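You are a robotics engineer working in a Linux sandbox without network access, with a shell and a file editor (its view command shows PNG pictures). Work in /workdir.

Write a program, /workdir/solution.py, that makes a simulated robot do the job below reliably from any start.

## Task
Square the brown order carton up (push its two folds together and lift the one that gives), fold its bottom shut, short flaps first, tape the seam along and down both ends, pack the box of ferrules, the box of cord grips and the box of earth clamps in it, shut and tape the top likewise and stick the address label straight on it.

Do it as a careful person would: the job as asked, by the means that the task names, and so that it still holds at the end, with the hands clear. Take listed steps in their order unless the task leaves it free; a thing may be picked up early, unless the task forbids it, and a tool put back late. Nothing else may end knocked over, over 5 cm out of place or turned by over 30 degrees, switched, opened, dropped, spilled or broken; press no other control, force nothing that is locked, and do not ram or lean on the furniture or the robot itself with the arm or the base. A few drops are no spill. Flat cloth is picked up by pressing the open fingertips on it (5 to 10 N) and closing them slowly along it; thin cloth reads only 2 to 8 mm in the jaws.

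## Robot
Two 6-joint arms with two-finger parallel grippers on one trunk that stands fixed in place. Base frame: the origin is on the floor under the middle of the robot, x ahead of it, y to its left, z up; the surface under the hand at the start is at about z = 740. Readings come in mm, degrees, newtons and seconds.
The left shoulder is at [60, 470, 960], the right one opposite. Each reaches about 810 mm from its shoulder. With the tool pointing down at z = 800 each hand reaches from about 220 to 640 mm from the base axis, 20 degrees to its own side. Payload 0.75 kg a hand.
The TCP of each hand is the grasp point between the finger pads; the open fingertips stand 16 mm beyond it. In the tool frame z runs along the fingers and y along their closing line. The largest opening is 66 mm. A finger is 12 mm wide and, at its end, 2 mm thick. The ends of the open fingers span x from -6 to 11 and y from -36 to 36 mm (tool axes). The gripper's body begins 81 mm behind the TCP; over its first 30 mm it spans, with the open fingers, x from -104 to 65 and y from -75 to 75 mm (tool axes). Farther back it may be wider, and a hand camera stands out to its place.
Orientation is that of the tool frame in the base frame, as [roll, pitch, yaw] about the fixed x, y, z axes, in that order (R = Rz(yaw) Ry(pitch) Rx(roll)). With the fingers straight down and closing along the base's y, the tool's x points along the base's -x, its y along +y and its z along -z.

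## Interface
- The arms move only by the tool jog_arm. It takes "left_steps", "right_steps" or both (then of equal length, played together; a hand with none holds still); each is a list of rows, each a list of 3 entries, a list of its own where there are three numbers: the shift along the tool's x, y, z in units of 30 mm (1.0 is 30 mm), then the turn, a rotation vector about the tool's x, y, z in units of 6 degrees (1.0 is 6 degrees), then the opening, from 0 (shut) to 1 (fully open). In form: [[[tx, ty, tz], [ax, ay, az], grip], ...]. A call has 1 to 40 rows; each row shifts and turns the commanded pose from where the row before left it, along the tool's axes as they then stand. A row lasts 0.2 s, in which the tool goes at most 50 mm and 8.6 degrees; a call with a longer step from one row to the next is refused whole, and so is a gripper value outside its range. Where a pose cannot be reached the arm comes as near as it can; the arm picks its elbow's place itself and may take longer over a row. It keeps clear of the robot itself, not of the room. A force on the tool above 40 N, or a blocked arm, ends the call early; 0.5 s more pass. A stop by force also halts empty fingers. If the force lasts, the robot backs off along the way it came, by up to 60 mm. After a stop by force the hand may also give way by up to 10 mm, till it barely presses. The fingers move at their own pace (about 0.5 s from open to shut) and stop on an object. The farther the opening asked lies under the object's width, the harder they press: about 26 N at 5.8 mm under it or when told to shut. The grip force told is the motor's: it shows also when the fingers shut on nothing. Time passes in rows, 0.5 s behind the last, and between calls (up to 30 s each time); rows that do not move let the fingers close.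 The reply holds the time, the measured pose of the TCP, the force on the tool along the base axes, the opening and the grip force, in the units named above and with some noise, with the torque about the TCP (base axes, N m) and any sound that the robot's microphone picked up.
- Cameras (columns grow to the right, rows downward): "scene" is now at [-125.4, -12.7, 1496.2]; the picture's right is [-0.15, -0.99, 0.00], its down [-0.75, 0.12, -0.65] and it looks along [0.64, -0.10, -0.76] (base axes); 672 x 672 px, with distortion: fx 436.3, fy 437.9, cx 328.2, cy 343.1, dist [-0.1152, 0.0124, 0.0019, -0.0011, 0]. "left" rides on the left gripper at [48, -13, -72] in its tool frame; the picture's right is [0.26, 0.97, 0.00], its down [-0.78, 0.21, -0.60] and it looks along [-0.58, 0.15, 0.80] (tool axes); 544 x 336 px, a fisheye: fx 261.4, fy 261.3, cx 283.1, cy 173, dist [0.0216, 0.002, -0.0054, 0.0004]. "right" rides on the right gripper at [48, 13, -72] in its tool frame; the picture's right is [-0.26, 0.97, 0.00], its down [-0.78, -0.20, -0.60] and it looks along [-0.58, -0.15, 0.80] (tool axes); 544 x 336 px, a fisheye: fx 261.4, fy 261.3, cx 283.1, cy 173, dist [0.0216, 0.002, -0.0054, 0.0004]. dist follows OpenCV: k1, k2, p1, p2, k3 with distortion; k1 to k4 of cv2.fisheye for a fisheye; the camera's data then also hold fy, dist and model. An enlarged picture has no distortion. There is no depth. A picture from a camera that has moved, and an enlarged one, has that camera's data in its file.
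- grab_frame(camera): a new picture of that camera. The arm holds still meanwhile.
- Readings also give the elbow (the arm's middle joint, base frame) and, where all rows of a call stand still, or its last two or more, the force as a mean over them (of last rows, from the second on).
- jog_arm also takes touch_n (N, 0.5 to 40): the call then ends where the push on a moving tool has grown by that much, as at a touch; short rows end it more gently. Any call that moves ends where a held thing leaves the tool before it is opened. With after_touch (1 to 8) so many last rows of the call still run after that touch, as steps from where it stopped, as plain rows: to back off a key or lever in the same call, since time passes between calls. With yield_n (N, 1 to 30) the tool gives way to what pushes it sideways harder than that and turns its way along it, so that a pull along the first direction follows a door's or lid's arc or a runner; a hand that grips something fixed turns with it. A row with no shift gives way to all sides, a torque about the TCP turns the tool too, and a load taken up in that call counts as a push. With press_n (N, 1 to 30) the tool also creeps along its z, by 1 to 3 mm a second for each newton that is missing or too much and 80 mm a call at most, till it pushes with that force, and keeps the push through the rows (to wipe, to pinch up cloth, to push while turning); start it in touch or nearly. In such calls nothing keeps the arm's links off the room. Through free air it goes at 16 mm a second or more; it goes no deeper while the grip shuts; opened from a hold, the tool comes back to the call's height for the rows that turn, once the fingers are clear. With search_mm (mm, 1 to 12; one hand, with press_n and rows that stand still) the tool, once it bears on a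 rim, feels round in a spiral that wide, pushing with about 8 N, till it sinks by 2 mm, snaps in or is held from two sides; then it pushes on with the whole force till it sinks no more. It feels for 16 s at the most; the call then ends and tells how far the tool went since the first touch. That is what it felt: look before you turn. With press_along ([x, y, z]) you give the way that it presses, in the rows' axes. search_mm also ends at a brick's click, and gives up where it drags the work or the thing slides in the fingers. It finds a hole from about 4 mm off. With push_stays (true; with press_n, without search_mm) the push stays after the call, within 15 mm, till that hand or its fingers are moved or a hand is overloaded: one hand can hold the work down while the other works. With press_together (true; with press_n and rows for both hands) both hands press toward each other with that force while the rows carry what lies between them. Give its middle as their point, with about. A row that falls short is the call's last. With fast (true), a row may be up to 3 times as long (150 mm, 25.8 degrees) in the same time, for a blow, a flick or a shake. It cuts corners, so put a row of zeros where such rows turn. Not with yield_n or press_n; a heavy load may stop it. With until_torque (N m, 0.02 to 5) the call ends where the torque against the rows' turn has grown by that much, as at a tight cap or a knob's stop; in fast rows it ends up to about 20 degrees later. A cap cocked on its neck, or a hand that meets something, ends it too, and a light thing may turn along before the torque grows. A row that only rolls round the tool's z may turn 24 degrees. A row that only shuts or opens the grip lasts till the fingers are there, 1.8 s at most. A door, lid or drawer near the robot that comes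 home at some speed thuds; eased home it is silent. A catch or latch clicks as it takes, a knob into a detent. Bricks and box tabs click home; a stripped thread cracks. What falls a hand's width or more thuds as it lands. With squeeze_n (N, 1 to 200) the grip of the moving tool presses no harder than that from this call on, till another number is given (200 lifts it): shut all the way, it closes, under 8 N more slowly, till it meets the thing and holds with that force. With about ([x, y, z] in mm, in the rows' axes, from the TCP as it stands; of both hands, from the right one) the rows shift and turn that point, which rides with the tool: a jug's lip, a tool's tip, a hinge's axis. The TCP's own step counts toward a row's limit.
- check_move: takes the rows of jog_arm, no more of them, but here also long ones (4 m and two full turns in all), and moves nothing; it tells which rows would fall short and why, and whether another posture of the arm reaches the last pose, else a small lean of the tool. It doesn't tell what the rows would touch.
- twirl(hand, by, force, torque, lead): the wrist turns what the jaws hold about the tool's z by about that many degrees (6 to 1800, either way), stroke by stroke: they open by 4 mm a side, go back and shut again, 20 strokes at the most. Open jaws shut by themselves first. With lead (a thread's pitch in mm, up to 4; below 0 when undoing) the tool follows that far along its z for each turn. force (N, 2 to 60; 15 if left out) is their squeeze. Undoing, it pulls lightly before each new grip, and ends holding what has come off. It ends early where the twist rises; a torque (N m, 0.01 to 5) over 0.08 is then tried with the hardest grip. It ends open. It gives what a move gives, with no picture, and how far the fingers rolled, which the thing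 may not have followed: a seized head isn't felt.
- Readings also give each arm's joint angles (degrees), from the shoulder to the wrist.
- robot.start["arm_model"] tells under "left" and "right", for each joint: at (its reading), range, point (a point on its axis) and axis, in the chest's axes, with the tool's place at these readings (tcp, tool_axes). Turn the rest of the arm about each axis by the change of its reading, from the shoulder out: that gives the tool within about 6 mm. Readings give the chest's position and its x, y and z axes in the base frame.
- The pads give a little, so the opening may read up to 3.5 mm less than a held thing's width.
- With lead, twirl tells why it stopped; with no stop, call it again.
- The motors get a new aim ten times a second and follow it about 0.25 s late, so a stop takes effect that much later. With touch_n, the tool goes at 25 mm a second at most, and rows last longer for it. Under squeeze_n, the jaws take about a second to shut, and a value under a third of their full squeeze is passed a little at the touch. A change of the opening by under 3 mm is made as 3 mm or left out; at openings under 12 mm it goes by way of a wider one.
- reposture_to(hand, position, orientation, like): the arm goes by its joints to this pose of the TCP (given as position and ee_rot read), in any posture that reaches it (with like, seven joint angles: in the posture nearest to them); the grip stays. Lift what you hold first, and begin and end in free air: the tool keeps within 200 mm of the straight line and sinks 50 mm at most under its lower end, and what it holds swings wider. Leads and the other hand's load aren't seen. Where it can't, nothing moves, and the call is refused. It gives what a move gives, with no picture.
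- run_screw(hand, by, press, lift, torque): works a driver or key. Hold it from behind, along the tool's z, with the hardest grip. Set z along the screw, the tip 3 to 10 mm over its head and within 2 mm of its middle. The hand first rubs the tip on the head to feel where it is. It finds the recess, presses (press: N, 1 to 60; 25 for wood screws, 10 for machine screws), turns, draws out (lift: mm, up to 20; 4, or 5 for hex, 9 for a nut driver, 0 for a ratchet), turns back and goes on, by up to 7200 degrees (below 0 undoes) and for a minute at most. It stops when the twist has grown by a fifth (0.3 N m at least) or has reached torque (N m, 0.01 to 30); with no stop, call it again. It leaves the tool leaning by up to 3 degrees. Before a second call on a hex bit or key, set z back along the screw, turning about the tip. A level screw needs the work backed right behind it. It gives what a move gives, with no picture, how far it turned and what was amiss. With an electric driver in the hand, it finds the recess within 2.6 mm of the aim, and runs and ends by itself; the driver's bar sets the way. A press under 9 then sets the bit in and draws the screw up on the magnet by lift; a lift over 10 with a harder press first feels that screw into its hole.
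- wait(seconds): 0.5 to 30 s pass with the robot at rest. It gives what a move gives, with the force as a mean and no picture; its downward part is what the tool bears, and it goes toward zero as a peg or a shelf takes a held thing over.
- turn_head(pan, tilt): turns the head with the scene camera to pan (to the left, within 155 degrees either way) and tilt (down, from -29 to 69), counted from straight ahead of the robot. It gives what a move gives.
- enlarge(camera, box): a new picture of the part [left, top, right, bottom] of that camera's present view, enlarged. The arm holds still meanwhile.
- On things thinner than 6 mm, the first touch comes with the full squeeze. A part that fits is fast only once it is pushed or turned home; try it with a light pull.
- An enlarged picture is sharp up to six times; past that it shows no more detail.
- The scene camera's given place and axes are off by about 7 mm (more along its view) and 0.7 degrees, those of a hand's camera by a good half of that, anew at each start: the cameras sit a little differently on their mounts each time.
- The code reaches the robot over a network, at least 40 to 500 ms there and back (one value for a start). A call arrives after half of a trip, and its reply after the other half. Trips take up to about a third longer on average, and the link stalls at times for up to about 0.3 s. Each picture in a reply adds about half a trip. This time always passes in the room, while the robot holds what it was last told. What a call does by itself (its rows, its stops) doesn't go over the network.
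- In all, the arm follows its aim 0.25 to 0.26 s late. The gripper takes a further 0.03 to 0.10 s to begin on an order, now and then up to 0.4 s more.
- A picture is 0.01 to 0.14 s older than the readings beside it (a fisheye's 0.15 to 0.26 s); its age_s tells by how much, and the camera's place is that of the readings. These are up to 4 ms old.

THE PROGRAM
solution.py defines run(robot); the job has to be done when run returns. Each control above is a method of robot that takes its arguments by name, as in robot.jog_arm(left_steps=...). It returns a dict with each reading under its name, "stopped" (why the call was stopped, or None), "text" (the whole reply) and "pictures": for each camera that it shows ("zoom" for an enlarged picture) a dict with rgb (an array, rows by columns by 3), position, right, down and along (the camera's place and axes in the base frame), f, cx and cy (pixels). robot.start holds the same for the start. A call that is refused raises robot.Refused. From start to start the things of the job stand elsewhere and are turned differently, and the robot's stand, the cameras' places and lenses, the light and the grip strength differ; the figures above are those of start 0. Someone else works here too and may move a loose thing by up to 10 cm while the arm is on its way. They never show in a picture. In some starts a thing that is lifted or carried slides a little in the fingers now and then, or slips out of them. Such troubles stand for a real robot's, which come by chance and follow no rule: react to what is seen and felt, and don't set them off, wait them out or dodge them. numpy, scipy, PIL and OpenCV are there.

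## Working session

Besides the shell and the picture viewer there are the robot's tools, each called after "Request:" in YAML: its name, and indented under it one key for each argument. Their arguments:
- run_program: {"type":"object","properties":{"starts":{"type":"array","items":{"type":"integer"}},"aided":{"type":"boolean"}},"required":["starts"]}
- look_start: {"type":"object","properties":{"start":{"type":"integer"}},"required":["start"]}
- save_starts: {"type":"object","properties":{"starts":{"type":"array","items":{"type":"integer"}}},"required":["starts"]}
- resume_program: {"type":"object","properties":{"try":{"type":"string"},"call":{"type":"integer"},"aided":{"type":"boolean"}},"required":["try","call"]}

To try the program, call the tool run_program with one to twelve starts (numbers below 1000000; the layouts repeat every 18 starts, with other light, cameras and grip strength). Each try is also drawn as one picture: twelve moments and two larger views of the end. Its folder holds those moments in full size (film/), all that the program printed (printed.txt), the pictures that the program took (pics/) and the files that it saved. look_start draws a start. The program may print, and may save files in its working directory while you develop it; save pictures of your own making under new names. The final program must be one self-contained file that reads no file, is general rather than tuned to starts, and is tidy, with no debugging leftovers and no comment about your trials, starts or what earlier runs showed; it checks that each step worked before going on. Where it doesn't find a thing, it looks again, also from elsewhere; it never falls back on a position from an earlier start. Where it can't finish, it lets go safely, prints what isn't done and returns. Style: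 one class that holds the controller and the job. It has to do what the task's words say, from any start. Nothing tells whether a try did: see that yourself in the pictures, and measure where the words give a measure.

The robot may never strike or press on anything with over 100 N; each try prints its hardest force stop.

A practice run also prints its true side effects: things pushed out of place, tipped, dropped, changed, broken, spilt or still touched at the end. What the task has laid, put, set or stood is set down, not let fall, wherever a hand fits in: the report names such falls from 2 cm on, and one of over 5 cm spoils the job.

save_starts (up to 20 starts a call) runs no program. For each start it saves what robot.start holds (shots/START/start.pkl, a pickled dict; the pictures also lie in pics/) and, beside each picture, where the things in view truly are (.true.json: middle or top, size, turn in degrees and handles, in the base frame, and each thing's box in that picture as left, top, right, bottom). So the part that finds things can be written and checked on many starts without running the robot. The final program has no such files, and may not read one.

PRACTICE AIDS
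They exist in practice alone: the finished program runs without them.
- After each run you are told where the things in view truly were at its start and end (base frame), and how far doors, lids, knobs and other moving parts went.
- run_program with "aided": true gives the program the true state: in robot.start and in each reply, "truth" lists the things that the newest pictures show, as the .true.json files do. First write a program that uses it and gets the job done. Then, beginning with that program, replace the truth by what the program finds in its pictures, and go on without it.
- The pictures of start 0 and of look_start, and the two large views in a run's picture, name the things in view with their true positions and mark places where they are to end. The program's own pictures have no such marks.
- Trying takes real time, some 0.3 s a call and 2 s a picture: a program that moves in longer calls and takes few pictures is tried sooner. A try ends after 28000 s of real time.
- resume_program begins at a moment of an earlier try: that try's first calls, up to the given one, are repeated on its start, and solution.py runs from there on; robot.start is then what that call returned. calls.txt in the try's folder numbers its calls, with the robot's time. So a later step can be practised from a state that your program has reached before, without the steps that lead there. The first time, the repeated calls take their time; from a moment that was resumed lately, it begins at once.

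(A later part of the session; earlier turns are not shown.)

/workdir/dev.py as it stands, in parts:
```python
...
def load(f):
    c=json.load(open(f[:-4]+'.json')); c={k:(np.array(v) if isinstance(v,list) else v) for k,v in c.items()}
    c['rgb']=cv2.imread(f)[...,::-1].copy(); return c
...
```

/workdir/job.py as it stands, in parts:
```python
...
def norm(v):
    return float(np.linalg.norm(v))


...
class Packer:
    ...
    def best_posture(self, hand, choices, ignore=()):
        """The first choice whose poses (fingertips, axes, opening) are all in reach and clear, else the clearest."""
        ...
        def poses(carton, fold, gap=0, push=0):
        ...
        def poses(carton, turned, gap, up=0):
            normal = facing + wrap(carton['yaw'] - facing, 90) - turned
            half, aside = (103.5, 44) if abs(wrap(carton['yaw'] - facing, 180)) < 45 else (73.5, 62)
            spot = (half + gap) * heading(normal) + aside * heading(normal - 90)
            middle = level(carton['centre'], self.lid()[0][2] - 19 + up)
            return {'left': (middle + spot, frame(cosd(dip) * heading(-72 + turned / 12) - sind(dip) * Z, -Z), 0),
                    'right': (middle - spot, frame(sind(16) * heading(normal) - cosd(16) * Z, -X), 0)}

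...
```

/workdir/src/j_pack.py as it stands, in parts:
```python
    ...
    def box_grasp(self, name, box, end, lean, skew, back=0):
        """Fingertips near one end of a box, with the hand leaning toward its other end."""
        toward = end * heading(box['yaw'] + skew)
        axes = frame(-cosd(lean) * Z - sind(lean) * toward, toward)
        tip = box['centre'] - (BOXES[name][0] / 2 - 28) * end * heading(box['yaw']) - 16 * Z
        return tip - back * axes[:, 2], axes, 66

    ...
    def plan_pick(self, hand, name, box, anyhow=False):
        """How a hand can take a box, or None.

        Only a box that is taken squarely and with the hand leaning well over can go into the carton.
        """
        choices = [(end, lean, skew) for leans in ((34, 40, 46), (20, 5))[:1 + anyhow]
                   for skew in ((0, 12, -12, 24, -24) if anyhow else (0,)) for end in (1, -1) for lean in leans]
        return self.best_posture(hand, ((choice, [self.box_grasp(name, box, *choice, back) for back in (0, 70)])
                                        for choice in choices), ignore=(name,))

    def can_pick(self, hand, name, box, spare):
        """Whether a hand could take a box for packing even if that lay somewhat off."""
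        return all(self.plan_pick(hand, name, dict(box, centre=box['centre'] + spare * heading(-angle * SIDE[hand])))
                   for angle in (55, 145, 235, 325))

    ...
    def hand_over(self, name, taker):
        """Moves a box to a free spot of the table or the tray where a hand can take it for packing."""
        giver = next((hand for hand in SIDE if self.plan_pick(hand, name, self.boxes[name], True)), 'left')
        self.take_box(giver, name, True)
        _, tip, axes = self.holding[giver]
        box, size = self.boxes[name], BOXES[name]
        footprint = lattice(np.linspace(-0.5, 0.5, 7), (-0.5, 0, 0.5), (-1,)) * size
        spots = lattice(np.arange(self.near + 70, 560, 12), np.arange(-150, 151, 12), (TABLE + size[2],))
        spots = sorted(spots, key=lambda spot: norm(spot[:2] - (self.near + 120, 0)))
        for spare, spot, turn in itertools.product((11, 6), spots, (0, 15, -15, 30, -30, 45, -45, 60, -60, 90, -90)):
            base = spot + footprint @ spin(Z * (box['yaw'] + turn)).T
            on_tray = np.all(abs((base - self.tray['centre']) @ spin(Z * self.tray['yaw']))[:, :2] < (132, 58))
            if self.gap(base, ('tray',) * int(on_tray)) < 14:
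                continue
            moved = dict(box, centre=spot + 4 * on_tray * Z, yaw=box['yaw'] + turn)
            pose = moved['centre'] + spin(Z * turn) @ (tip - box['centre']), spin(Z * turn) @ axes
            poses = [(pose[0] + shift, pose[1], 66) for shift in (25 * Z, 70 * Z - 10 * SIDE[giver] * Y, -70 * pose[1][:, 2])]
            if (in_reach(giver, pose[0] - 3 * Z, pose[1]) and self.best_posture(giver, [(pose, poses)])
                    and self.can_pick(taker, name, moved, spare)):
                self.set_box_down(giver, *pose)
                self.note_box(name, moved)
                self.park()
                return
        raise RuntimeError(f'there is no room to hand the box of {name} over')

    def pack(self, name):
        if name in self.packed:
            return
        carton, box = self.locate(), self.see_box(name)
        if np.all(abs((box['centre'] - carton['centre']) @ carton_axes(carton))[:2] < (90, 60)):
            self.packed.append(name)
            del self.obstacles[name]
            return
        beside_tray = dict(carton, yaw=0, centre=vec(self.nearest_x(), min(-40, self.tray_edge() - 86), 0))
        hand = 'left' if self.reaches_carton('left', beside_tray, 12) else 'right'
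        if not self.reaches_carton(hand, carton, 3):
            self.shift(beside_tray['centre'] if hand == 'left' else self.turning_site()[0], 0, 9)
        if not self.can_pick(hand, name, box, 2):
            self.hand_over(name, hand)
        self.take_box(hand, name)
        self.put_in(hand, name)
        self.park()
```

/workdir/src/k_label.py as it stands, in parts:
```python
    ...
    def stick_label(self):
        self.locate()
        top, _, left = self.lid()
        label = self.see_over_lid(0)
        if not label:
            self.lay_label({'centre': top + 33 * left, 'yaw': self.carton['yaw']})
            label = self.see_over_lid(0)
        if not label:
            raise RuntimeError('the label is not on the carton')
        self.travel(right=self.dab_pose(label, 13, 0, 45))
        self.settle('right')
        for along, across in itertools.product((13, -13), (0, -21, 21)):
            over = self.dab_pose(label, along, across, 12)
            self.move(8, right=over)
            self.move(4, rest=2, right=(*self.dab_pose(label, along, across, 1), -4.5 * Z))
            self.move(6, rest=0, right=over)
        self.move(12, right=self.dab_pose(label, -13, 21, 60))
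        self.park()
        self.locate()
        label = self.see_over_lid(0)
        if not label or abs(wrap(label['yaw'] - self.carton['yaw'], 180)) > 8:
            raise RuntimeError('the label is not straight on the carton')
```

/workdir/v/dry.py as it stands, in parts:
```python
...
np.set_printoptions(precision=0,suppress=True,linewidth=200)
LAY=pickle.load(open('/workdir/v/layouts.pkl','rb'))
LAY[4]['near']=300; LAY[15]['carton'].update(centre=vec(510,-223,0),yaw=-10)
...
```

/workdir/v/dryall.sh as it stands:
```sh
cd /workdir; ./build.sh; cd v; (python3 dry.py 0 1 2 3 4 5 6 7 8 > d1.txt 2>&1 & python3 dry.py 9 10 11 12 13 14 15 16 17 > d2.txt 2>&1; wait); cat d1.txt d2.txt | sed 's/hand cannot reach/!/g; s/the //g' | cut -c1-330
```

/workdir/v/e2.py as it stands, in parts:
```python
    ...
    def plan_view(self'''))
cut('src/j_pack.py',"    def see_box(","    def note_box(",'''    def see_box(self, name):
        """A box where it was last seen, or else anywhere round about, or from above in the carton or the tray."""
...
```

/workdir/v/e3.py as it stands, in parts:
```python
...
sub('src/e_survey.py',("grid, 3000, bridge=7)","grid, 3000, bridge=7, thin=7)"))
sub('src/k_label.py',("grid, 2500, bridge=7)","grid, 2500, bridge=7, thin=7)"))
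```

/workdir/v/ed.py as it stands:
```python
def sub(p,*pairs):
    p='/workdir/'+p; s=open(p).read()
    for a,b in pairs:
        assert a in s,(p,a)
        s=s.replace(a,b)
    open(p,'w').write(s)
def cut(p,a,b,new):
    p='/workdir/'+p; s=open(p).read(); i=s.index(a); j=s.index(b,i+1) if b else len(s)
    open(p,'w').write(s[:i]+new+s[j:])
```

```bash
cd /workdir; grep -n "def nearest" -A22 src/a_head.py; grep -n "def inverse" -A40 src/a_head.py; grep -n "def in_reach" -A10 src/a_head.py; cat runs/106_start78/printed.txt; tail -30 runs/106_start78/calls.txt | cut -c1-200
```

```text
142:def nearest(hand, tip, axes, near):
143-    """The joint angles for a pose that the arm gets to from near without swinging its wrist round, or None."""
144-    found = [q for q in (inverse(hand, tip, axes, flipped) for flipped in (False, True))
145-             if q is not None and abs(q - near)[[3, 5]].max() < 100]
146-    return min(found, key=lambda q: norm(q - near), default=None)
147-
148-
149-def joint_line(start, end, pace):
150-    count = int(np.max(abs(end - start) / JOINT_STEP) / pace) + 1
151-    return list(np.linspace(start, end, count + 1)[1:])
152-
153-
154-@functools.lru_cache(None)
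155-def hand_hull(hand, opening):
156-    """Points on the outside of a hand, from its fingertips in the tool's axes."""
157-    parts = [lattice((-18, 22), np.linspace(-75, 75, 7), (-72, -98)), lattice((-40, 12), (-28, 28), (-110, -130)),
158-             lattice((43, 59), -13 * SIDE[hand] + vec(-9, 9), (-72, -90))]
159-    parts += [lattice((x,), (-22, 0, 22), (z,)) for x, z in ((-102, -93), (-113, -116), (-72, -136), (-62, -113))]
160-    parts += [np.array([33 * heading(a) + z * Z for a in range(0, 360, 45)]) for z in (-140, -175, -215)]
161-    for back, side in itertools.product((0, 15, 33, 50, 66), (-1, 1)):
162-        across = side * (opening / 2 + vec(0.09 * back, 2 + 0.38 * back))
163-        parts.append(lattice((-3.5 - 0.28 * back, 7.5 + 0.34 * back), across, (16 - back,)))
164-    return np.vstack(parts) - TIP
117:def inverse(hand, tip, axes, flipped=None):
118-    """Joint angles for a pose, or None where it is out of reach.  The wrist is flipped if that turns it less."""
119-    sign = -SIDE[hand]
120-    wrist = tip - axes @ (TIP + 199.7 * Z) - vec(60, 470 * SIDE[hand], 960)
121-    span, upper = norm(wrist), np.hypot(60, 300)
122-    if not 40 < span < upper + 298:
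123-        return None
124-    rise = np.degrees(np.arcsin(wrist[2] / span) + np.arccos((upper ** 2 + span ** 2 - 300 ** 2) / (2 * upper * span)))
125-    pitch = 180 - rise - np.degrees(np.arccos((upper ** 2 + 300 ** 2 - span ** 2) / (600 * upper)))
126-    shoulder = 90 - rise - np.degrees(np.arctan2(60, 300))
127-    rest = (spin(Z * bearing(wrist)) @ spin(Y * pitch)).T @ axes @ np.column_stack([-Z, Y, X]).T
128-    roll, twist = np.degrees(np.arctan2([rest[1, 0], rest[0, 1]], [-rest[2, 0], rest[0, 2]]))
129-    bend = np.degrees(np.arccos(np.clip(rest[0, 0], -1, 1)))
130-    if abs(roll) > 115 if flipped is None else flipped:
131-        roll, bend, twist = wrap(roll + 180), -bend, wrap(twist + 180)
132-    q = vec(sign * bearing(wrist), shoulder, pitch - shoulder + 90, sign * roll, bend, sign * twist)
133-    return q if np.all((q > LIMITS[:, 0]) & (q < LIMITS[:, 1])) else None
134-
135-
136-def in_reach(hand, tip, axes, flipped=None):
137-    """Whether a pose can be reached with the elbow still somewhat bent."""
138-    q = inverse(hand, tip, axes, flipped)
139-    return q is not None and q[2] > 18
140-
141-
142-def nearest(hand, tip, axes, near):
143-    """The joint angles for a pose that the arm gets to from near without swinging its wrist round, or None."""
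144-    found = [q for q in (inverse(hand, tip, axes, flipped) for flipped in (False, True))
145-             if q is not None and abs(q - near)[[3, 5]].max() < 100]
146-    return min(found, key=lambda q: norm(q - near), default=None)
147-
148-
149-def joint_line(start, end, pace):
150-    count = int(np.max(abs(end - start) / JOINT_STEP) / pace) + 1
151-    return list(np.linspace(start, end, count + 1)[1:])
152-
153-
154-@functools.lru_cache(None)
155-def hand_hull(hand, opening):
156-    """Points on the outside of a hand, from its fingertips in the tool's axes."""
157-    parts = [lattice((-18, 22), np.linspace(-75, 75, 7), (-72, -98)), lattice((-40, 12), (-28, 28), (-110, -130)),
136:def in_reach(hand, tip, axes, flipped=None):
137-    """Whether a pose can be reached with the elbow still somewhat bent."""
138-    q = inverse(hand, tip, axes, flipped)
139-    return q is not None and q[2] > 18
140-
141-
142-def nearest(hand, tip, axes, near):
143-    """The joint angles for a pose that the arm gets to from near without swinging its wrist round, or None."""
144-    found = [q for q in (inverse(hand, tip, axes, flipped) for flipped in (False, True))
145-             if q is not None and abs(q - near)[[3, 5]].max() < 100]
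146-    return min(found, key=lambda q: norm(q - near), default=None)
the right hand cannot reach [439.  98. 793.]
the right hand cannot reach [439.  98. 793.]
the right hand cannot reach [439.  98. 793.]
Not done: packing the cord grips, packing the earth clamps, folding its top, taping one end of its top, turning it round, taping the other end of its top, sticking the label on
358 824.4 s jog_arm
359 826.4 s jog_arm
360 832.1 s jog_arm
361 836.4 s jog_arm
362 836.7 s enlarge
363 837.6 s enlarge
364 838.1 s enlarge
365 842.9 s jog_arm
366 843.1 s enlarge
367 844.6 s jog_arm
368 847.3 s jog_arm
369 851.0 s jog_arm
370 851.2 s enlarge
371 852.1 s enlarge
372 852.7 s enlarge
373 857.5 s jog_arm
374 857.7 s enlarge
375 859.1 s jog_arm
376 861.8 s jog_arm
377 865.5 s jog_arm
378 865.7 s enlarge
379 866.6 s enlarge
380 867.0 s enlarge
381 871.8 s jog_arm
382 872.0 s enlarge
383 873.4 s jog_arm
384 874.5 s jog_arm
385 875.6 s jog_arm
386 878.3 s jog_arm
387 882.1 s jog_arm
```

```bash
cd /workdir; cat > /tmp/e1.py <<'EOF'
import sys; sys.path.insert(0,'/workdir/v')
from ed import *
sub('src/j_pack.py',
("""        return self.best_posture(hand, ((choice, [self.box_grasp(name, box, *choice, back) for back in (0, 70)])
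                                        for choice in choices), ignore=(name,))
""","""        return self.best_posture(hand, ((choice, poses(choice)) for choice in choices), ignore=(name,))
"""),
("""        choices = [(end, lean, skew) for leans""","""        def poses(choice):
            tip, axes, opening = self.box_grasp(name, box, *choice)
            return [(tip - back * axes[:, 2] + up * Z, axes, opening) for back, up in ((0, 0), (26, 0), (48, 0), (70, 0), (0, 70))]

        choices = [(end, lean, skew) for leans"""),
("self.can_pick(hand, name, box, 2)","self.can_pick(hand, name, box, 4)"),
("itertools.product((11, 6), spots","itertools.product((13, 8), spots"))
sub('src/k_label.py',
("'yaw': self.carton['yaw']})","'yaw': self.carton['yaw'] + LABEL_SKEW})"))
EOF
python3 /tmp/e1.py; sed -n 1,80p src/a_head.py
```

```text
"""Squares up, tapes, packs, shuts and labels an order carton with two soft arms.

Lengths are in mm, angles in degrees, forces in N, all in the base frame.  A hand's pose is the
place of its fingertips and the axes of its tool.
"""
import functools
import itertools
import re

import cv2
import numpy as np
from scipy.optimize import least_squares
from scipy.spatial.distance import cdist
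from scipy.spatial.transform import Rotation

X, Y, Z = np.eye(3)
SIDE = {'left': 1, 'right': -1}
TABLE = 740.0
TAPING_YAW = -10
TIP = np.array([2.0, 0.0, 16.0])
LIMITS = np.array([[-172, 172], [-100, 68], [6, 174], [-172, 172], [-102, 122], [-172, 172]], float)
STIFFNESS = np.array([75, 270, 110, 58, 70, 8.0])
SAG = np.array([0, -0.32, 0.36, 0, 0, 0])
FRICTION = np.array([0.08, 0.09, 0.37, 0.14, 0.18, 0.11])
DRAG = np.array([0, 0.58, 0, 0, 0, 0])
JOINT_STEP = np.array([4.5, 4.5, 5.5, 7, 7, 7])
PARK = np.array([0, -22, 110, 0, 92, 0.0])
SURVEY_POSTURES = ((67, 23, 100, -68, 33, -59), (75, 27, 91, -59, 78, -117), (52, 48, 54, -46, 109, -114),
                   (69, 53, 48, -53, 106, -76), (40, 36, 60, 10, 95, 103), (43, 45, 60, 60, 75, 27),
                   (10, 12, 114, 65, 57, 88), (-5, 20, 102, 58, 85, 70))
WOOD = np.array([205, 165, 105.0])
ROLLER = np.array([141.5, -50.5, 0])
BOXES = {'ferrules': (100, 50, 42), 'cord grips': (85, 55, 45), 'earth clamps': (110, 48, 40)}


def vec(*parts):
    return np.array(parts, float)


def norm(v):
    return float(np.linalg.norm(v))


def unit(v):
    return v / norm(v)


def sind(angle):
    return np.sin(np.radians(angle))


def cosd(angle):
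    return np.cos(np.radians(angle))


def heading(angle):
    return vec(cosd(angle), sind(angle), 0)


def bearing(v):
    return float(np.degrees(np.arctan2(v[1], v[0])))


def wrap(angle, period=360):
    return (angle + period / 2) % period - period / 2


def level(point, z):
    return vec(point[0], point[1], z)


def spin(vector):
    """The rotation matrix of a rotation vector."""
    return cv2.Rodrigues(np.radians(np.asarray(vector, float)))[0]


def turn_of(matrix):
    return np.degrees(Rotation.from_matrix(matrix).as_rotvec())
```

```bash
cd /workdir; cat > /tmp/e2.py <<'EOF'
import sys; sys.path.insert(0,'/workdir/v')
from ed import *
sub('src/a_head.py',("TAPING_YAW = -10\n","TAPING_YAW = -10\nLABEL_SKEW = 2\n"))
EOF
python3 /tmp/e2.py; time sh v/dryall.sh | grep -v '^(\|^None'
```

```text
0 1092s/9 7:site=(335, -246, 0, 1.7) 8:by=r 9:by=r 10:by=r 15:hide=14,turn=-35,tilt=25
1 991s/7 1:l:ferr=5 7:site=(349, -122, 0, 1.8) 8:by=l 9:by=l 10:by=l 15:hide=23,turn=-35,tilt=25
2 1003s/7 7:site=(349, -162, 0, 1.9) 8:by=l 9:by=l 10:by=l 15:hide=16,turn=-35,tilt=25
3 987s/7 1:l:ferr=6 7:site=(335, -172, 0, 1.8) 8:by=l 9:by=l 10:by=l 15:hide=14,turn=-35,tilt=25
4 1117s/7 1:l:ferr=5 7:site=(395, -248, 0, 1.1) 8:by=r 9:by=r 10:over=(418, 6, 784, 2, 0.2),by=r 15:hide=10,turn=-35,tilt=25
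5 993s/7 7:site=(335, -119, 0, 1.7) 8:by=l 9:by=l 10:by=l 15:hide=17,turn=-35,tilt=25
6 1008s/7 1:l:eart=6 7:site=(335, -199, 0, 1.8) 8:over=(326, -30, 782, 7, 0.3),by=r 9:by=r 10:by=r 15:hide=16,turn=-35,tilt=25
7 1002s/7 1:l:ferr=6 7:site=(335, -222, 0, 1.8) 8:by=r 9:by=r 10:over=(340, 42, 784, 2, 0.3),by=r 15:hide=13,turn=-35,tilt=25
8 1003s/7 7:site=(335, -124, 0, 1.8) 8:by=l 9:by=l 10:by=l 15:hide=18,turn=-35,tilt=25
9 1010s/8 7:site=(335, -172, 0, 1.7) 8:by=l 9:by=l 10:by=l 15:hide=15,turn=-35,tilt=25
10 1026s/8 7:site=(335, -235, 0, 1.8) 8:by=r 9:by=r 10:over=(344, 42, 784, -89, 0.3),by=r 15:hide=16,l:clot=2,turn=-35,tilt=25
11 1004s/8 7:site=(335, -72, 0, 1.9) 8:by=l 9:by=l 10:by=l 15:hide=20,turn=-35,tilt=25
12 1006s/7 7:site=(335, -223, 0, 1.8) 8:by=r 9:by=r 10:over=(366, 42, 784, 2, 0.3),by=r 15:hide=5,turn=-35,tilt=25
13 1105s/7 1:r:roll=-1 4:r:plat=-1 6:r:plat=-1 7:site=(335, -272, -3, 1.2),l:cord=6 8:by=r 9:by=r 10:by=r 12:r:plat=-1 14:r:plat=-1 15:hide=20,l:clot=1,turn=-45,tilt=25
14 1001s/7 7:site=(335, -117, 0, 1.7) 8:by=l 9:by=l 10:by=l 15:hide=25,turn=-45,tilt=25
15 1066s/10 7:site=(335, -235, 0, 1.8) 8:by=r 9:over=(322, -102, 785, 84, 2.3),by=r 10:over=(358, 54, 784, 90, 0.3),by=r 15:hide=12,l:clot=4,turn=-25,tilt=25
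16 1085s/8 7:site=(335, -248, 0, 1.7) 8:by=r 9:by=r 10:by=r 15:hide=7,turn=-35,tilt=25
17 990s/7 1:l:ferr=6 7:site=(353, -103, 0, 1.8) 8:by=l 9:by=l 10:by=l 15:hide=16,turn=-35,tilt=25
real	1m9.987s
user	2m15.928s
sys	0m0.087s
```

```bash
cd /workdir; ls runs/106_start72 runs/106_start72/film; ls runs/106_start72/pics | wc -l; ls runs | tail -30; cat mont.py; cat v/show.py
```

```text
runs/106_start72:
calls.txt
film
film.png
pics
printed.txt
solution.py

runs/106_start72/film:
00_0s.png
01_50s.png
02_93s.png
03_158s.png
04_227s.png
05_362s.png
06_508s.png
07_738s.png
08_864s.png
09_1066s.png
10_1252s.png
11_1514s.png
298
104_start40
104_start42
104_start44
104_start46
104_start49
104_start51
105_start42
105_start49
105_start54
105_start55
105_start57
105_start58
105_start59
105_start65
105_start66
105_start67
105_start69
105_start70
106_start72
106_start74
106_start76
106_start78
106_start79
106_start80
106_start82
106_start85
106_start86
106_start87
106_start88
106_start89
import sys,cv2,numpy as np
def mont(files,out,cols=2,w=None,label=True):
    ims=[]
    for f in files:
        im=cv2.imread(f) if isinstance(f,str) else f
        if w: im=cv2.resize(im,(w,int(im.shape[0]*w/im.shape[1])),interpolation=cv2.INTER_AREA)
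        if label and isinstance(f,str): cv2.putText(im,f.split('/')[-1][:-4],(3,14),0,0.5,(0,255,255),1)
        ims.append(im)
    H=max(i.shape[0] for i in ims);W=max(i.shape[1] for i in ims)
    ims=[cv2.copyMakeBorder(i,0,H-i.shape[0],0,W-i.shape[1],0) for i in ims]
    while len(ims)%cols: ims.append(np.zeros_like(ims[0]))
    cv2.imwrite(out,np.vstack([np.hstack(ims[i:i+cols]) for i in range(0,len(ims),cols)]))
if __name__=='__main__':
    mont(sys.argv[4:],sys.argv[1],int(sys.argv[2]),int(sys.argv[3]) or None)
import sys,glob,subprocess
run=sys.argv[1]
calls=[l.split() for l in open(f'/workdir/runs/{run}/calls.txt') if l[0].isdigit()]
en=[int(c[0]) for c in calls if c[3]=='enlarge']; z=sorted(glob.glob(f'/workdir/runs/{run}/pics/*_zoom.png'),key=lambda f:int(f.split('/')[-1].split('_')[0]))
en=en[-len(z):]
fs=[z[max(i for i,c in enumerate(en) if c<=int(a))] for a in sys.argv[2:]]
subprocess.run(['python3','/workdir/mont.py','/workdir/v/m.png',str(min(4,len(fs))),'440',*fs])
```

```bash
cd /workdir/v; (python3 jit.py 1,2,3,4 6 0 4 7 10 > j1.txt 2>&1 & python3 jit.py 1,2,3,4 6 12 13 15 16 > j2.txt 2>&1; wait); cat j1.txt j2.txt | cut -c1-300
```

```text
0 s1 1:l:ferr=0
10 s4 15:l:clot=0
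13 s1 1:r:roll=-1 14:r:plat=-3
13 s2 1:r:roll=-1 4:r:plat=-10 6:r:plat=-1 12:r:plat=-6 14:r:plat=-5
13 s3 4:r:plat=-1 6:r:plat=0 14:r:plat=-3
13 s4 4:r:plat=-6 6:r:plat=-2 12:r:plat=-1 14:r:plat=-2
```

```bash
cd /workdir; cat src/h_tape.py; python3 -c "
import cv2; print(cv2.imread('runs/106_start72/film.png').shape)"
```

```text
    # ------------------------------------------------------------------ taping

    def gun_grasp(self, gun, offset=np.zeros(3)):
        """The right hand's pose at the lying gun, shifted in the gun's own axes."""
        turn = spin(gun['yaw'] * Z)
        return gun['centre'] + turn @ (self.hold[0] + offset), turn @ self.hold[1]

    def gun_pose(self, roller, ahead, tilt):
        """The right hand's pose that has the gun on edge, with its nose tilted down and its roller at a place."""
        nose = cosd(tilt) * ahead - sind(tilt) * Z
        turn = np.column_stack([nose, sind(tilt) * ahead + cosd(tilt) * Z, np.cross(ahead, Z)])
        return roller + turn @ (self.hold[0] - ROLLER), turn @ self.hold[1], 0

    def set_hold(self, tip, lean):
        """Notes where in the gun's own axes the fingertips hold it, and how far back the hand leans."""
        self.hold = (tip, frame(vec(sind(lean), 0, -cosd(lean)), -X))
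        self.lever['right'] = (ROLLER - tip) @ self.hold[1]

    def over_gun(self, gun, offset, opening):
        """Goes near the gun's place, with the wrist turned the way that leaves it most room from there to the grasp."""
        def room(flipped):
            joints = [inverse('right', *self.gun_grasp(gun, part * offset), flipped) for part in (0, 0.5, 1)]
            return -np.inf if any(q is None for q in joints) else -abs(np.array(joints)[:, [3, 5]]).max()

        self.travel(right=(*self.gun_grasp(gun, offset), opening, bool(room(True) >= room(False))))

    def see_gun(self):
        for views in self.looks(self.gun['centre'], 210, 330):
            gun = self.find_gun(views)
            if gun:
                self.gun = gun
                self.mark_obstacles()
                return gun
        raise RuntimeError('the tape gun is not to be seen')

    def take_gun(self):
        left_at = self.gun['centre']
        gun = self.see_gun()
        for lean in (38, 41, 34):
            self.set_hold(vec(-38, -16, -14), lean)
            q = inverse('right', *self.gun_grasp(gun))
            if q is not None and abs(q[4] - self.offset['right'][4]) > 4:
                break
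        self.travel(right=(*self.gun_grasp(gun, vec(-130, 0, 150)), 66))
        gun = self.see_gun()
        if norm(gun['centre'] - left_at) > 35:
            self.gun_home = gun
        self.over_gun(gun, vec(-35, 0, 62), 66)
        self.settle('right')
        self.move(22, rest=2, right=self.gun_grasp(gun))
        self.settle('right')
        self.grip('right', 0, 4)
        if not 16 < self.width('right') < 30:
            self.grip('right', 66)
            self.move(22, right=self.gun_grasp(gun, vec(-35, 0, 70)))
            raise RuntimeError('the tape gun was missed')
        self.holding['right'] = 'gun'
        self.load['right'] = ((vec(15, -5, 0) - self.hold[0]) @ self.hold[1], 4.5)
        self.move(25, right=self.gun_grasp(gun, 75 * Z))
        self.set_hold(vec(-38, -17, -11), 41)
        self.carried['right'] = (np.vstack(GUN_PARTS) - self.hold[0]) @ self.hold[1]
        for part in ('roll', 'handle', 'roller'):
            del self.obstacles[part]

    def show_gun(self):
        place = vec(400, min(self.carton['centre'][1] - 175, -330), 905)
        self.travel(right=self.gun_pose(place, heading(bearing(place - self.overview['position'])), 85))

    def see_hold(self):
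        """Shows the gun edge-on to the scene camera, to learn how it has settled in the fingers."""
        self.show_gun()
        tip, axes = self.pose('right')
        view = self.look(tip - 30 * Z, 210)
        tape, clear = self.card_map(view['rgb'])
        green = (2 * self.colours(view['rgb'])['green'] - 1) * clear

        def score(values):
            held = frame(vec(sind(values[2]), 0, -cosd(values[2])), -X)
            roll, handle, nose = (cv2.fillConvexPoly(np.zeros(tape.shape, np.uint8), cv2.convexHull(np.int32(
                16 * project(view, tip + (part - (values[0], -20, values[1])) @ held @ axes.T))), 1, cv2.LINE_8, 4) > 0
                for part in GUN_PARTS)
            return (tape[(roll | nose) & ~handle].sum() + green[handle].sum()) / (roll | nose | handle).sum()

        values, quality = climb(score, (-40, -16, 40), (4, 4, 3), 4)
        if quality < 0.3 or self.width('right') < 12:
            raise RuntimeError('the tape gun is not in the hand as it should be')
        self.set_hold(vec(values[0] + 7, -17, values[1] + 4), values[2] - 1)

    def put_gun_back(self):
        if self.width('right') > 12:
            self.over_gun(self.gun_home, 70 * Z, 0)
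        self.gun = self.gun_home
        if self.width('right') > 12:
            self.settle('right')
            self.move(12, right=[self.gun_grasp(self.gun, 12 * Z), self.gun_grasp(self.gun, 5 * Z)])
            self.load['right'] = (np.zeros(3), 0)
            self.move(rest=2, right=self.gun_grasp(self.gun, -Z))
            self.grip('right', 66, 4)
            self.move(22, right=self.gun_grasp(self.gun, vec(-40, 0, 66)))
        self.empty('right')
        self.mark_obstacles()
        self.park('right')
        self.see_gun()

    def tidy_gun(self):
        """Lays the gun in its place again if it has slid or fallen."""
        for _ in range(2):
            if norm(self.gun['centre'] - self.gun_home['centre']) > 30 or abs(wrap(self.gun['yaw'] - self.gun_home['yaw'])) > 15:
                self.take_gun()
                self.put_gun_back()

    def roll(self, *points, speed, wall=False):
        """Takes the roller through (place, push), both from the middle of the lid in the carton's axes.

        At the near wall the gun stands square to it, and as level as the table lets it, so that the push turns it little.
        """
        top, axes = self.lid()[0], carton_axes(self.carton)
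        ahead = heading(self.carton['yaw'] + wall * (self.carton['angle'] - 91))
        tilts = [np.interp(top[2] + place[2], (797, 843, 858), (22.5, 11.3, 8)) if wall else 23 for place, _ in points]
        self.move(speed, 3, rest=2, right=[(*self.gun_pose(top + axes @ place, ahead, tilt), axes @ push)
                                           for (place, push), tilt in zip(points, tilts)])
        return self.miss('right') @ axes

    def press_roller(self, place, push):
        """Sets the roller on a face, and returns the place where it bears a push."""
        for _ in range(3):
            miss = self.roll((place, push), speed=5, wall=push[0] > 0) @ unit(push)
            place = place + unit(push) * np.clip(miss, -6, 6)
            if abs(miss) < 3:
                break
        return place

    def stroke(self, start, aside):
        """Draws the roller from a place on the seam along it, and presses the tape down the near end bit by bit."""
        top, ahead, _ = self.lid()
        free, down, push = np.zeros(3), -5 * Z, 4 * X
        self.travel(right=(*self.gun_pose(top + min(start - 40, 0) * ahead + 85 * Z, ahead, 23), True))
        self.roll((vec(start, aside, 45), free), speed=12)
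        self.settle('right')
        self.roll((vec(start, aside, 24), free), speed=12)
        up = self.press_roller(vec(start, aside + 1.5, 15), down)[2]
        self.roll((vec(-99, aside + 1.5, up), down - 0.5 * X), (vec(-111, aside + 1.5, up - 4), X - 3 * Z),
                  (vec(-124, aside, up - 12), free), speed=7)
        self.roll((vec(-128, aside, up - 26), free), speed=7, wall=True)
        place = self.press_roller(vec(-117, aside + 2, up - 26), push)
        for height in up - vec(18, 26, 34, 42, 50, 58, 65):
            off = place[1] + self.miss('right') @ self.lid()[2] - aside
            last, place = place, vec(place[0], place[1] - 0.8 * off, height)
            self.roll((last - 6 * X, free), (place - 6 * X, free), (place, push), speed=8, wall=True)
        self.roll((place - 12 * X, free), (vec(-150, 0, 40), free), speed=12, wall=True)

    def taped(self, *places):
        """Where the last view of the carton shows tape, on a lattice from the middle of the lid in the carton's axes."""
        points = self.lid()[0] + lattice(*places) @ carton_axes(self.carton).T
        return sample(self.colours(self.view['rgb'])['orange'], project(self.view, points)) > 0.5

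    def see_tape(self, reach):
        """Whether tape runs down the near end, and along the seam as far as reach."""
        return (self.taped(np.arange(-90, reach + 1, 5), (-12, 12), (0,)).reshape(-1, 2).any(1).all()
                and self.taped((-103.5,), (-12, 12), np.arange(-10, -41, -5)).reshape(2, -1).any(0).all())

    def lay_strip(self, first, hold, start, aside):
        self.shift(self.taping_site(), TAPING_YAW, 32 if all(self.hold_way(hold[0], hold[1] - 6)) else 10)
        self.take_gun()
        self.see_hold()
        self.locate()
        self.hold_flaps(*hold)
        if self.locate(loose={3: (35, 90)} if first else None, flaps=[90] * 4, reach=15)['flaps'][3] < 80:
            raise RuntimeError('the long flaps are not held shut')
        self.carton['flaps'] = [90] * 4
        self.stroke(start, aside)
        self.over_gun(self.gun_home, 70 * Z, 0)
        self.release_flaps()
        self.put_gun_back()

    def tape(self, first):
        """Shuts the long flaps and tapes the near part of the seam; the second strip overlaps the first."""
        hold, start, reach = ((40, -11), -50, -60) if first else ((0, 48), 66, 90)
        for aside in (2, 7, -3, None):
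            self.tidy_gun()
            self.locate(loose=dict.fromkeys((1, 3), (35, 90)) if first else None)
            if self.see_tape(reach):
                self.carton['flaps'] = [90] * 4
                return
            if aside is not None:
                self.lay_strip(first, hold, start, aside)
        raise RuntimeError('the tape does not cover the seam and its end')
(1000, 1280, 3)
```

```bash
cd /workdir; cat > v/seq.py <<'EOF'
import sys,glob,json,numpy as np
run=sys.argv[1]
z=sorted(glob.glob(f'/workdir/runs/{run}/pics/*_zoom.png'),key=lambda f:int(f.split('/')[-1].split('_')[0]))
print(json.load(open(z[0][:-4]+'.json')))
out=[]
for f in z:
    j=json.load(open(f[:-4]+'.json')); p=np.array(j['position']); a=np.array(j['along']); q=p+a*(800-p[2])/a[2]
    out.append(f"{f.split('/')[-1][:3]}:{q[0]:.0f},{q[1]:.0f},{j['f']:.0f}")
print(' '.join(out))
EOF
python3 v/seq.py 106_start72
```

```text
{'position': [-126.2, -15.1, 1495.7], 'right': [-0.1831, -0.9831, 0.0], 'down': [-0.7538, 0.1404, -0.642], 'along': [0.6311, -0.1175, -0.7667], 'f': 1340.5, 'cx': -214.5, 'cy': 369.1, 'age_s': 0.109}
007:446,-122,1340 008:446,-122,1285 009:446,-122,1241 010:446,-122,1213 011:446,-122,974 012:446,-122,1405 077:446,-122,1344 078:446,-122,1344 079:446,-122,1344 080:446,-122,1408 081:446,-122,1414 084:446,-122,1414 088:446,-122,1345 089:446,-122,1363 091:446,-122,1363 124:446,-122,1234 125:446,-122,1229 128:446,-122,1229 139:446,-122,1245 140:446,-122,1254 142:446,-122,1254 150:446,-122,1254 152:446,-122,1261 163:446,-122,1261 165:446,-122,1261 172:446,-122,1261 174:446,-122,1247 185:446,-122,1253 188:446,-122,1252 200:446,-122,1252 201:446,-122,1253 202:446,-122,1252 203:446,-122,1593 205:446,-122,1603 218:447,-122,1133 219:447,-122,1252 224:446,-122,1345 261:446,-122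,1593 262:446,-122,1254 263:446,-122,1252 264:446,-122,1252 269:446,-122,1252 280:446,-122,1250 284:446,-122,1250 291:446,-122,1250 294:446,-122,1243 302:446,-122,1243 303:446,-122,1242 304:446,-122,1242 309:446,-122,1242 319:446,-122,1241 320:446,-122,1593 322:446,-122,1593 333:447,-122,1135 334:447,-122,1241 338:446,-122,1339 375:446,-122,1593 376:446,-122,1241 377:446,-122,1241 381:446,-122,1241 395:446,-122,1272 399:446,-122,1264 412:446,-122,1233 413:446,-122,1232 414:446,-122,1232 415:446,-122,2391 416:446,-122,2391 418:446,-122,2391 425:447,-122,1232 438:446,-122,1232 439:446,-122,2525 440:446,-122,2525 442:446,-122,2525 451:447,-122,1231 466:446,-122,1231 467:446,-122,2710 468:446,-122,2710 470:446,-122,2710 479:447,-122,1235 492:446,-122,1235 496:446,-122,1233 509:446,-122,1241 510:446,-122,1248 512:446,-122,1248 518:446,-122,1248 520:446,-122,1248 526:446,-122,1248 528:446,-122,1248 535:446,-122,1248 537:446,-122,1250 543:446,-122,1250 545:446,-122,1248 556:446,-122,1248 557:446,-122,1248 558:446,-122,1248 559:446,-122,1604 561:446,-122,1604 569:447,-122,1134 570:447,-122,1248 574:446,-122,1348 609:446,-122,1593 610:446,-122,1241 611:446,-122,1241 612:446,-122,1241 616:446,-122,1241 628:446,-122,1250 631:446,-122,1250 639:446,-122,1257 642:446,-122,1248 649:446,-122,1248 650:446,-122,1235 651:446,-122,1235 655:446,-122,1235 665:446,-122,1241 666:446,-122,1591 668:446,-122,1591 679:447,-122,1134 680:447,-122,1241 684:446,-122,1340 722:446,-122,1593 723:446,-122,1241 724:446,-122,1241 725:446,-122,1602 726:446,-122,1986 729:446,-122,1986 735:446,-122,1602 747:446,-122,1602 770:446,-122,1241 771:446,-122,1602
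```

```bash
cd /workdir; cat > v/ver.py <<'EOF'
"""montage of the picture after every tape stroke and the last carton picture"""
import sys,glob,json,numpy as np,cv2
sys.path.insert(0,'/workdir')
rows=[]
W=int(sys.argv[1])
for run in sys.argv[2:]:
    z=sorted(glob.glob(f'/workdir/runs/{run}/pics/*_zoom.png'),key=lambda f:int(f.split('/')[-1].split('_')[0]))
    n=[int(f.split('/')[-1].split('_')[0]) for f in z]; C=[]
    for f in z:
        j=json.load(open(f[:-4]+'.json')); p=np.array(j['position']); h,w=cv2.imread(f).shape[:2] if not C else (h,w)
        a=np.array(j['along'])+np.array(j['right'])*(w/2-j['cx'])/j['f']+np.array(j['down'])*(h/2-j['cy'])/j['f']; C.append(p+a*(800-p[2])/a[2])
    pick=[]
    for i in range(8,len(z)-1):
        if n[i]-n[i-1]>=28 and C[i][1]<-300 and n[i]>150:
            k=i
            while k<len(z)-1 and np.linalg.norm(C[k]-C[i])<60: k+=1
            pick.append(k)
    pick.append(len(z)-2)
    ims=[]
    for k in pick:
        im=cv2.imread(z[k]); h,w=im.shape[:2]; im=im[int(h*.22):int(h*.82),int(w*.22):int(w*.78)]
        im=cv2.resize(im,(W,int(W*im.shape[0]/im.shape[1])),interpolation=cv2.INTER_AREA); cv2.putText(im,f'{run.split("start")[1]}:{n[k]}',(3,14),0,0.5,(0,255,255),1); ims.append(im)
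    print(run,[n[k] for k in pick]); rows.append(np.hstack([cv2.resize(i,(W,ims[0].shape[0])) for i in ims]))
w=max(r.shape[1] for r in rows)
cv2.imwrite('/workdir/v/m.png',np.vstack([cv2.copyMakeBorder(r,0,0,0,w-r.shape[1],0) for r in rows]))
EOF
python3 v/ver.py 250 106_start72 106_start74 106_start76 106_start79 106_start80 106_start82
```

```text
106_start72 [262, 376, 610, 723, 770]
106_start74 [261, 342, 604, 658, 737, 789]
106_start76 [250, 355, 605, 711, 761]
106_start79 [264, 358, 630, 705, 752]
106_start80 [257, 336, 583, 660, 710]
106_start82 [253, 362, 627, 730, 776]
```

View /workdir/v/m.png

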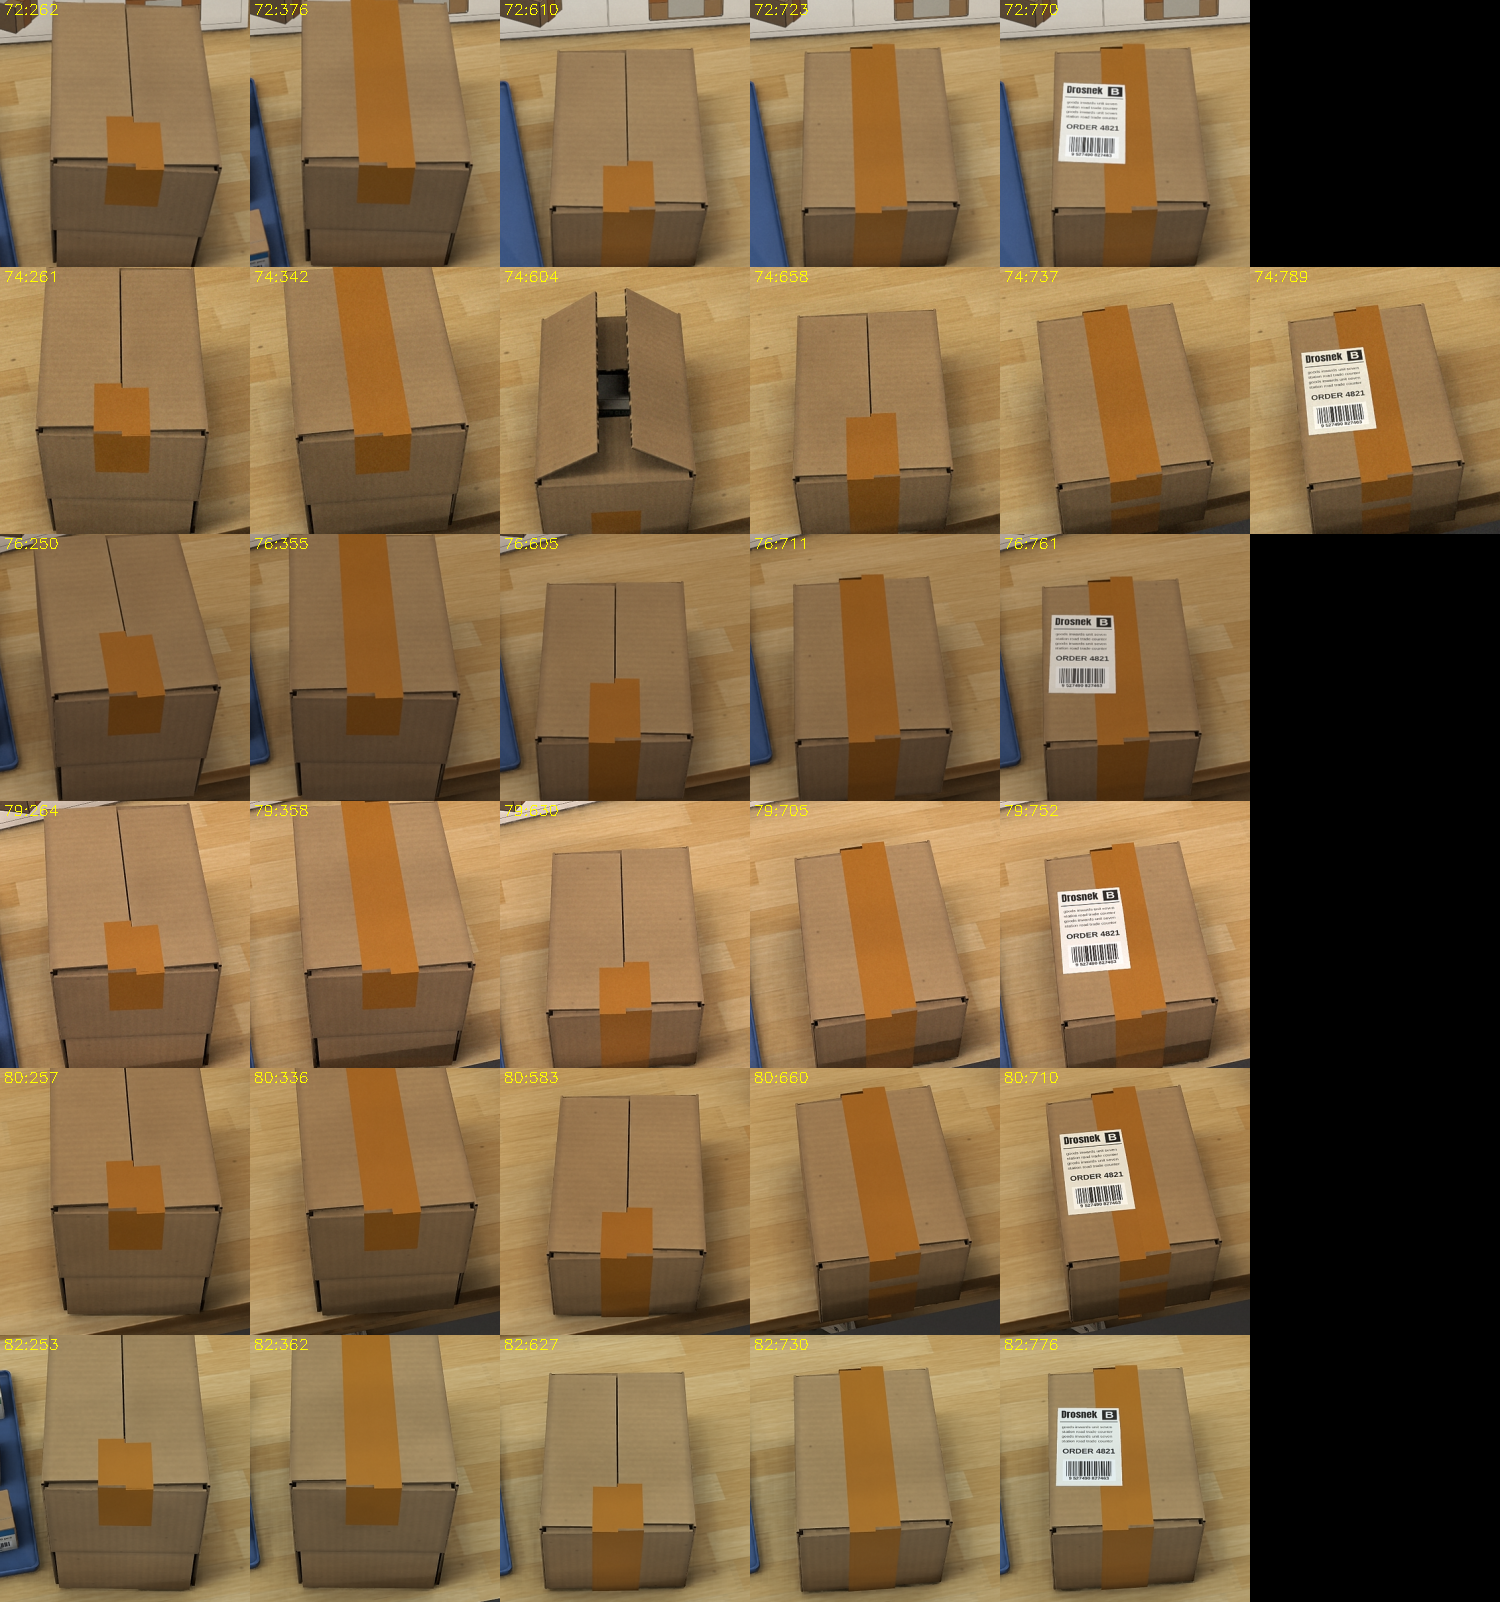

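```bash
cd /workdir; python3 v/ver.py 250 106_start85 106_start86 106_start87 106_start88 106_start89
```

```text
106_start85 [278, 391, 624, 734, 780]
106_start86 [253, 333, 581, 654, 705]
106_start87 [252, 349, 613, 721, 769]
106_start88 [250, 364, 605, 717, 769]
106_start89 [258, 335, 579, 657, 706]
```

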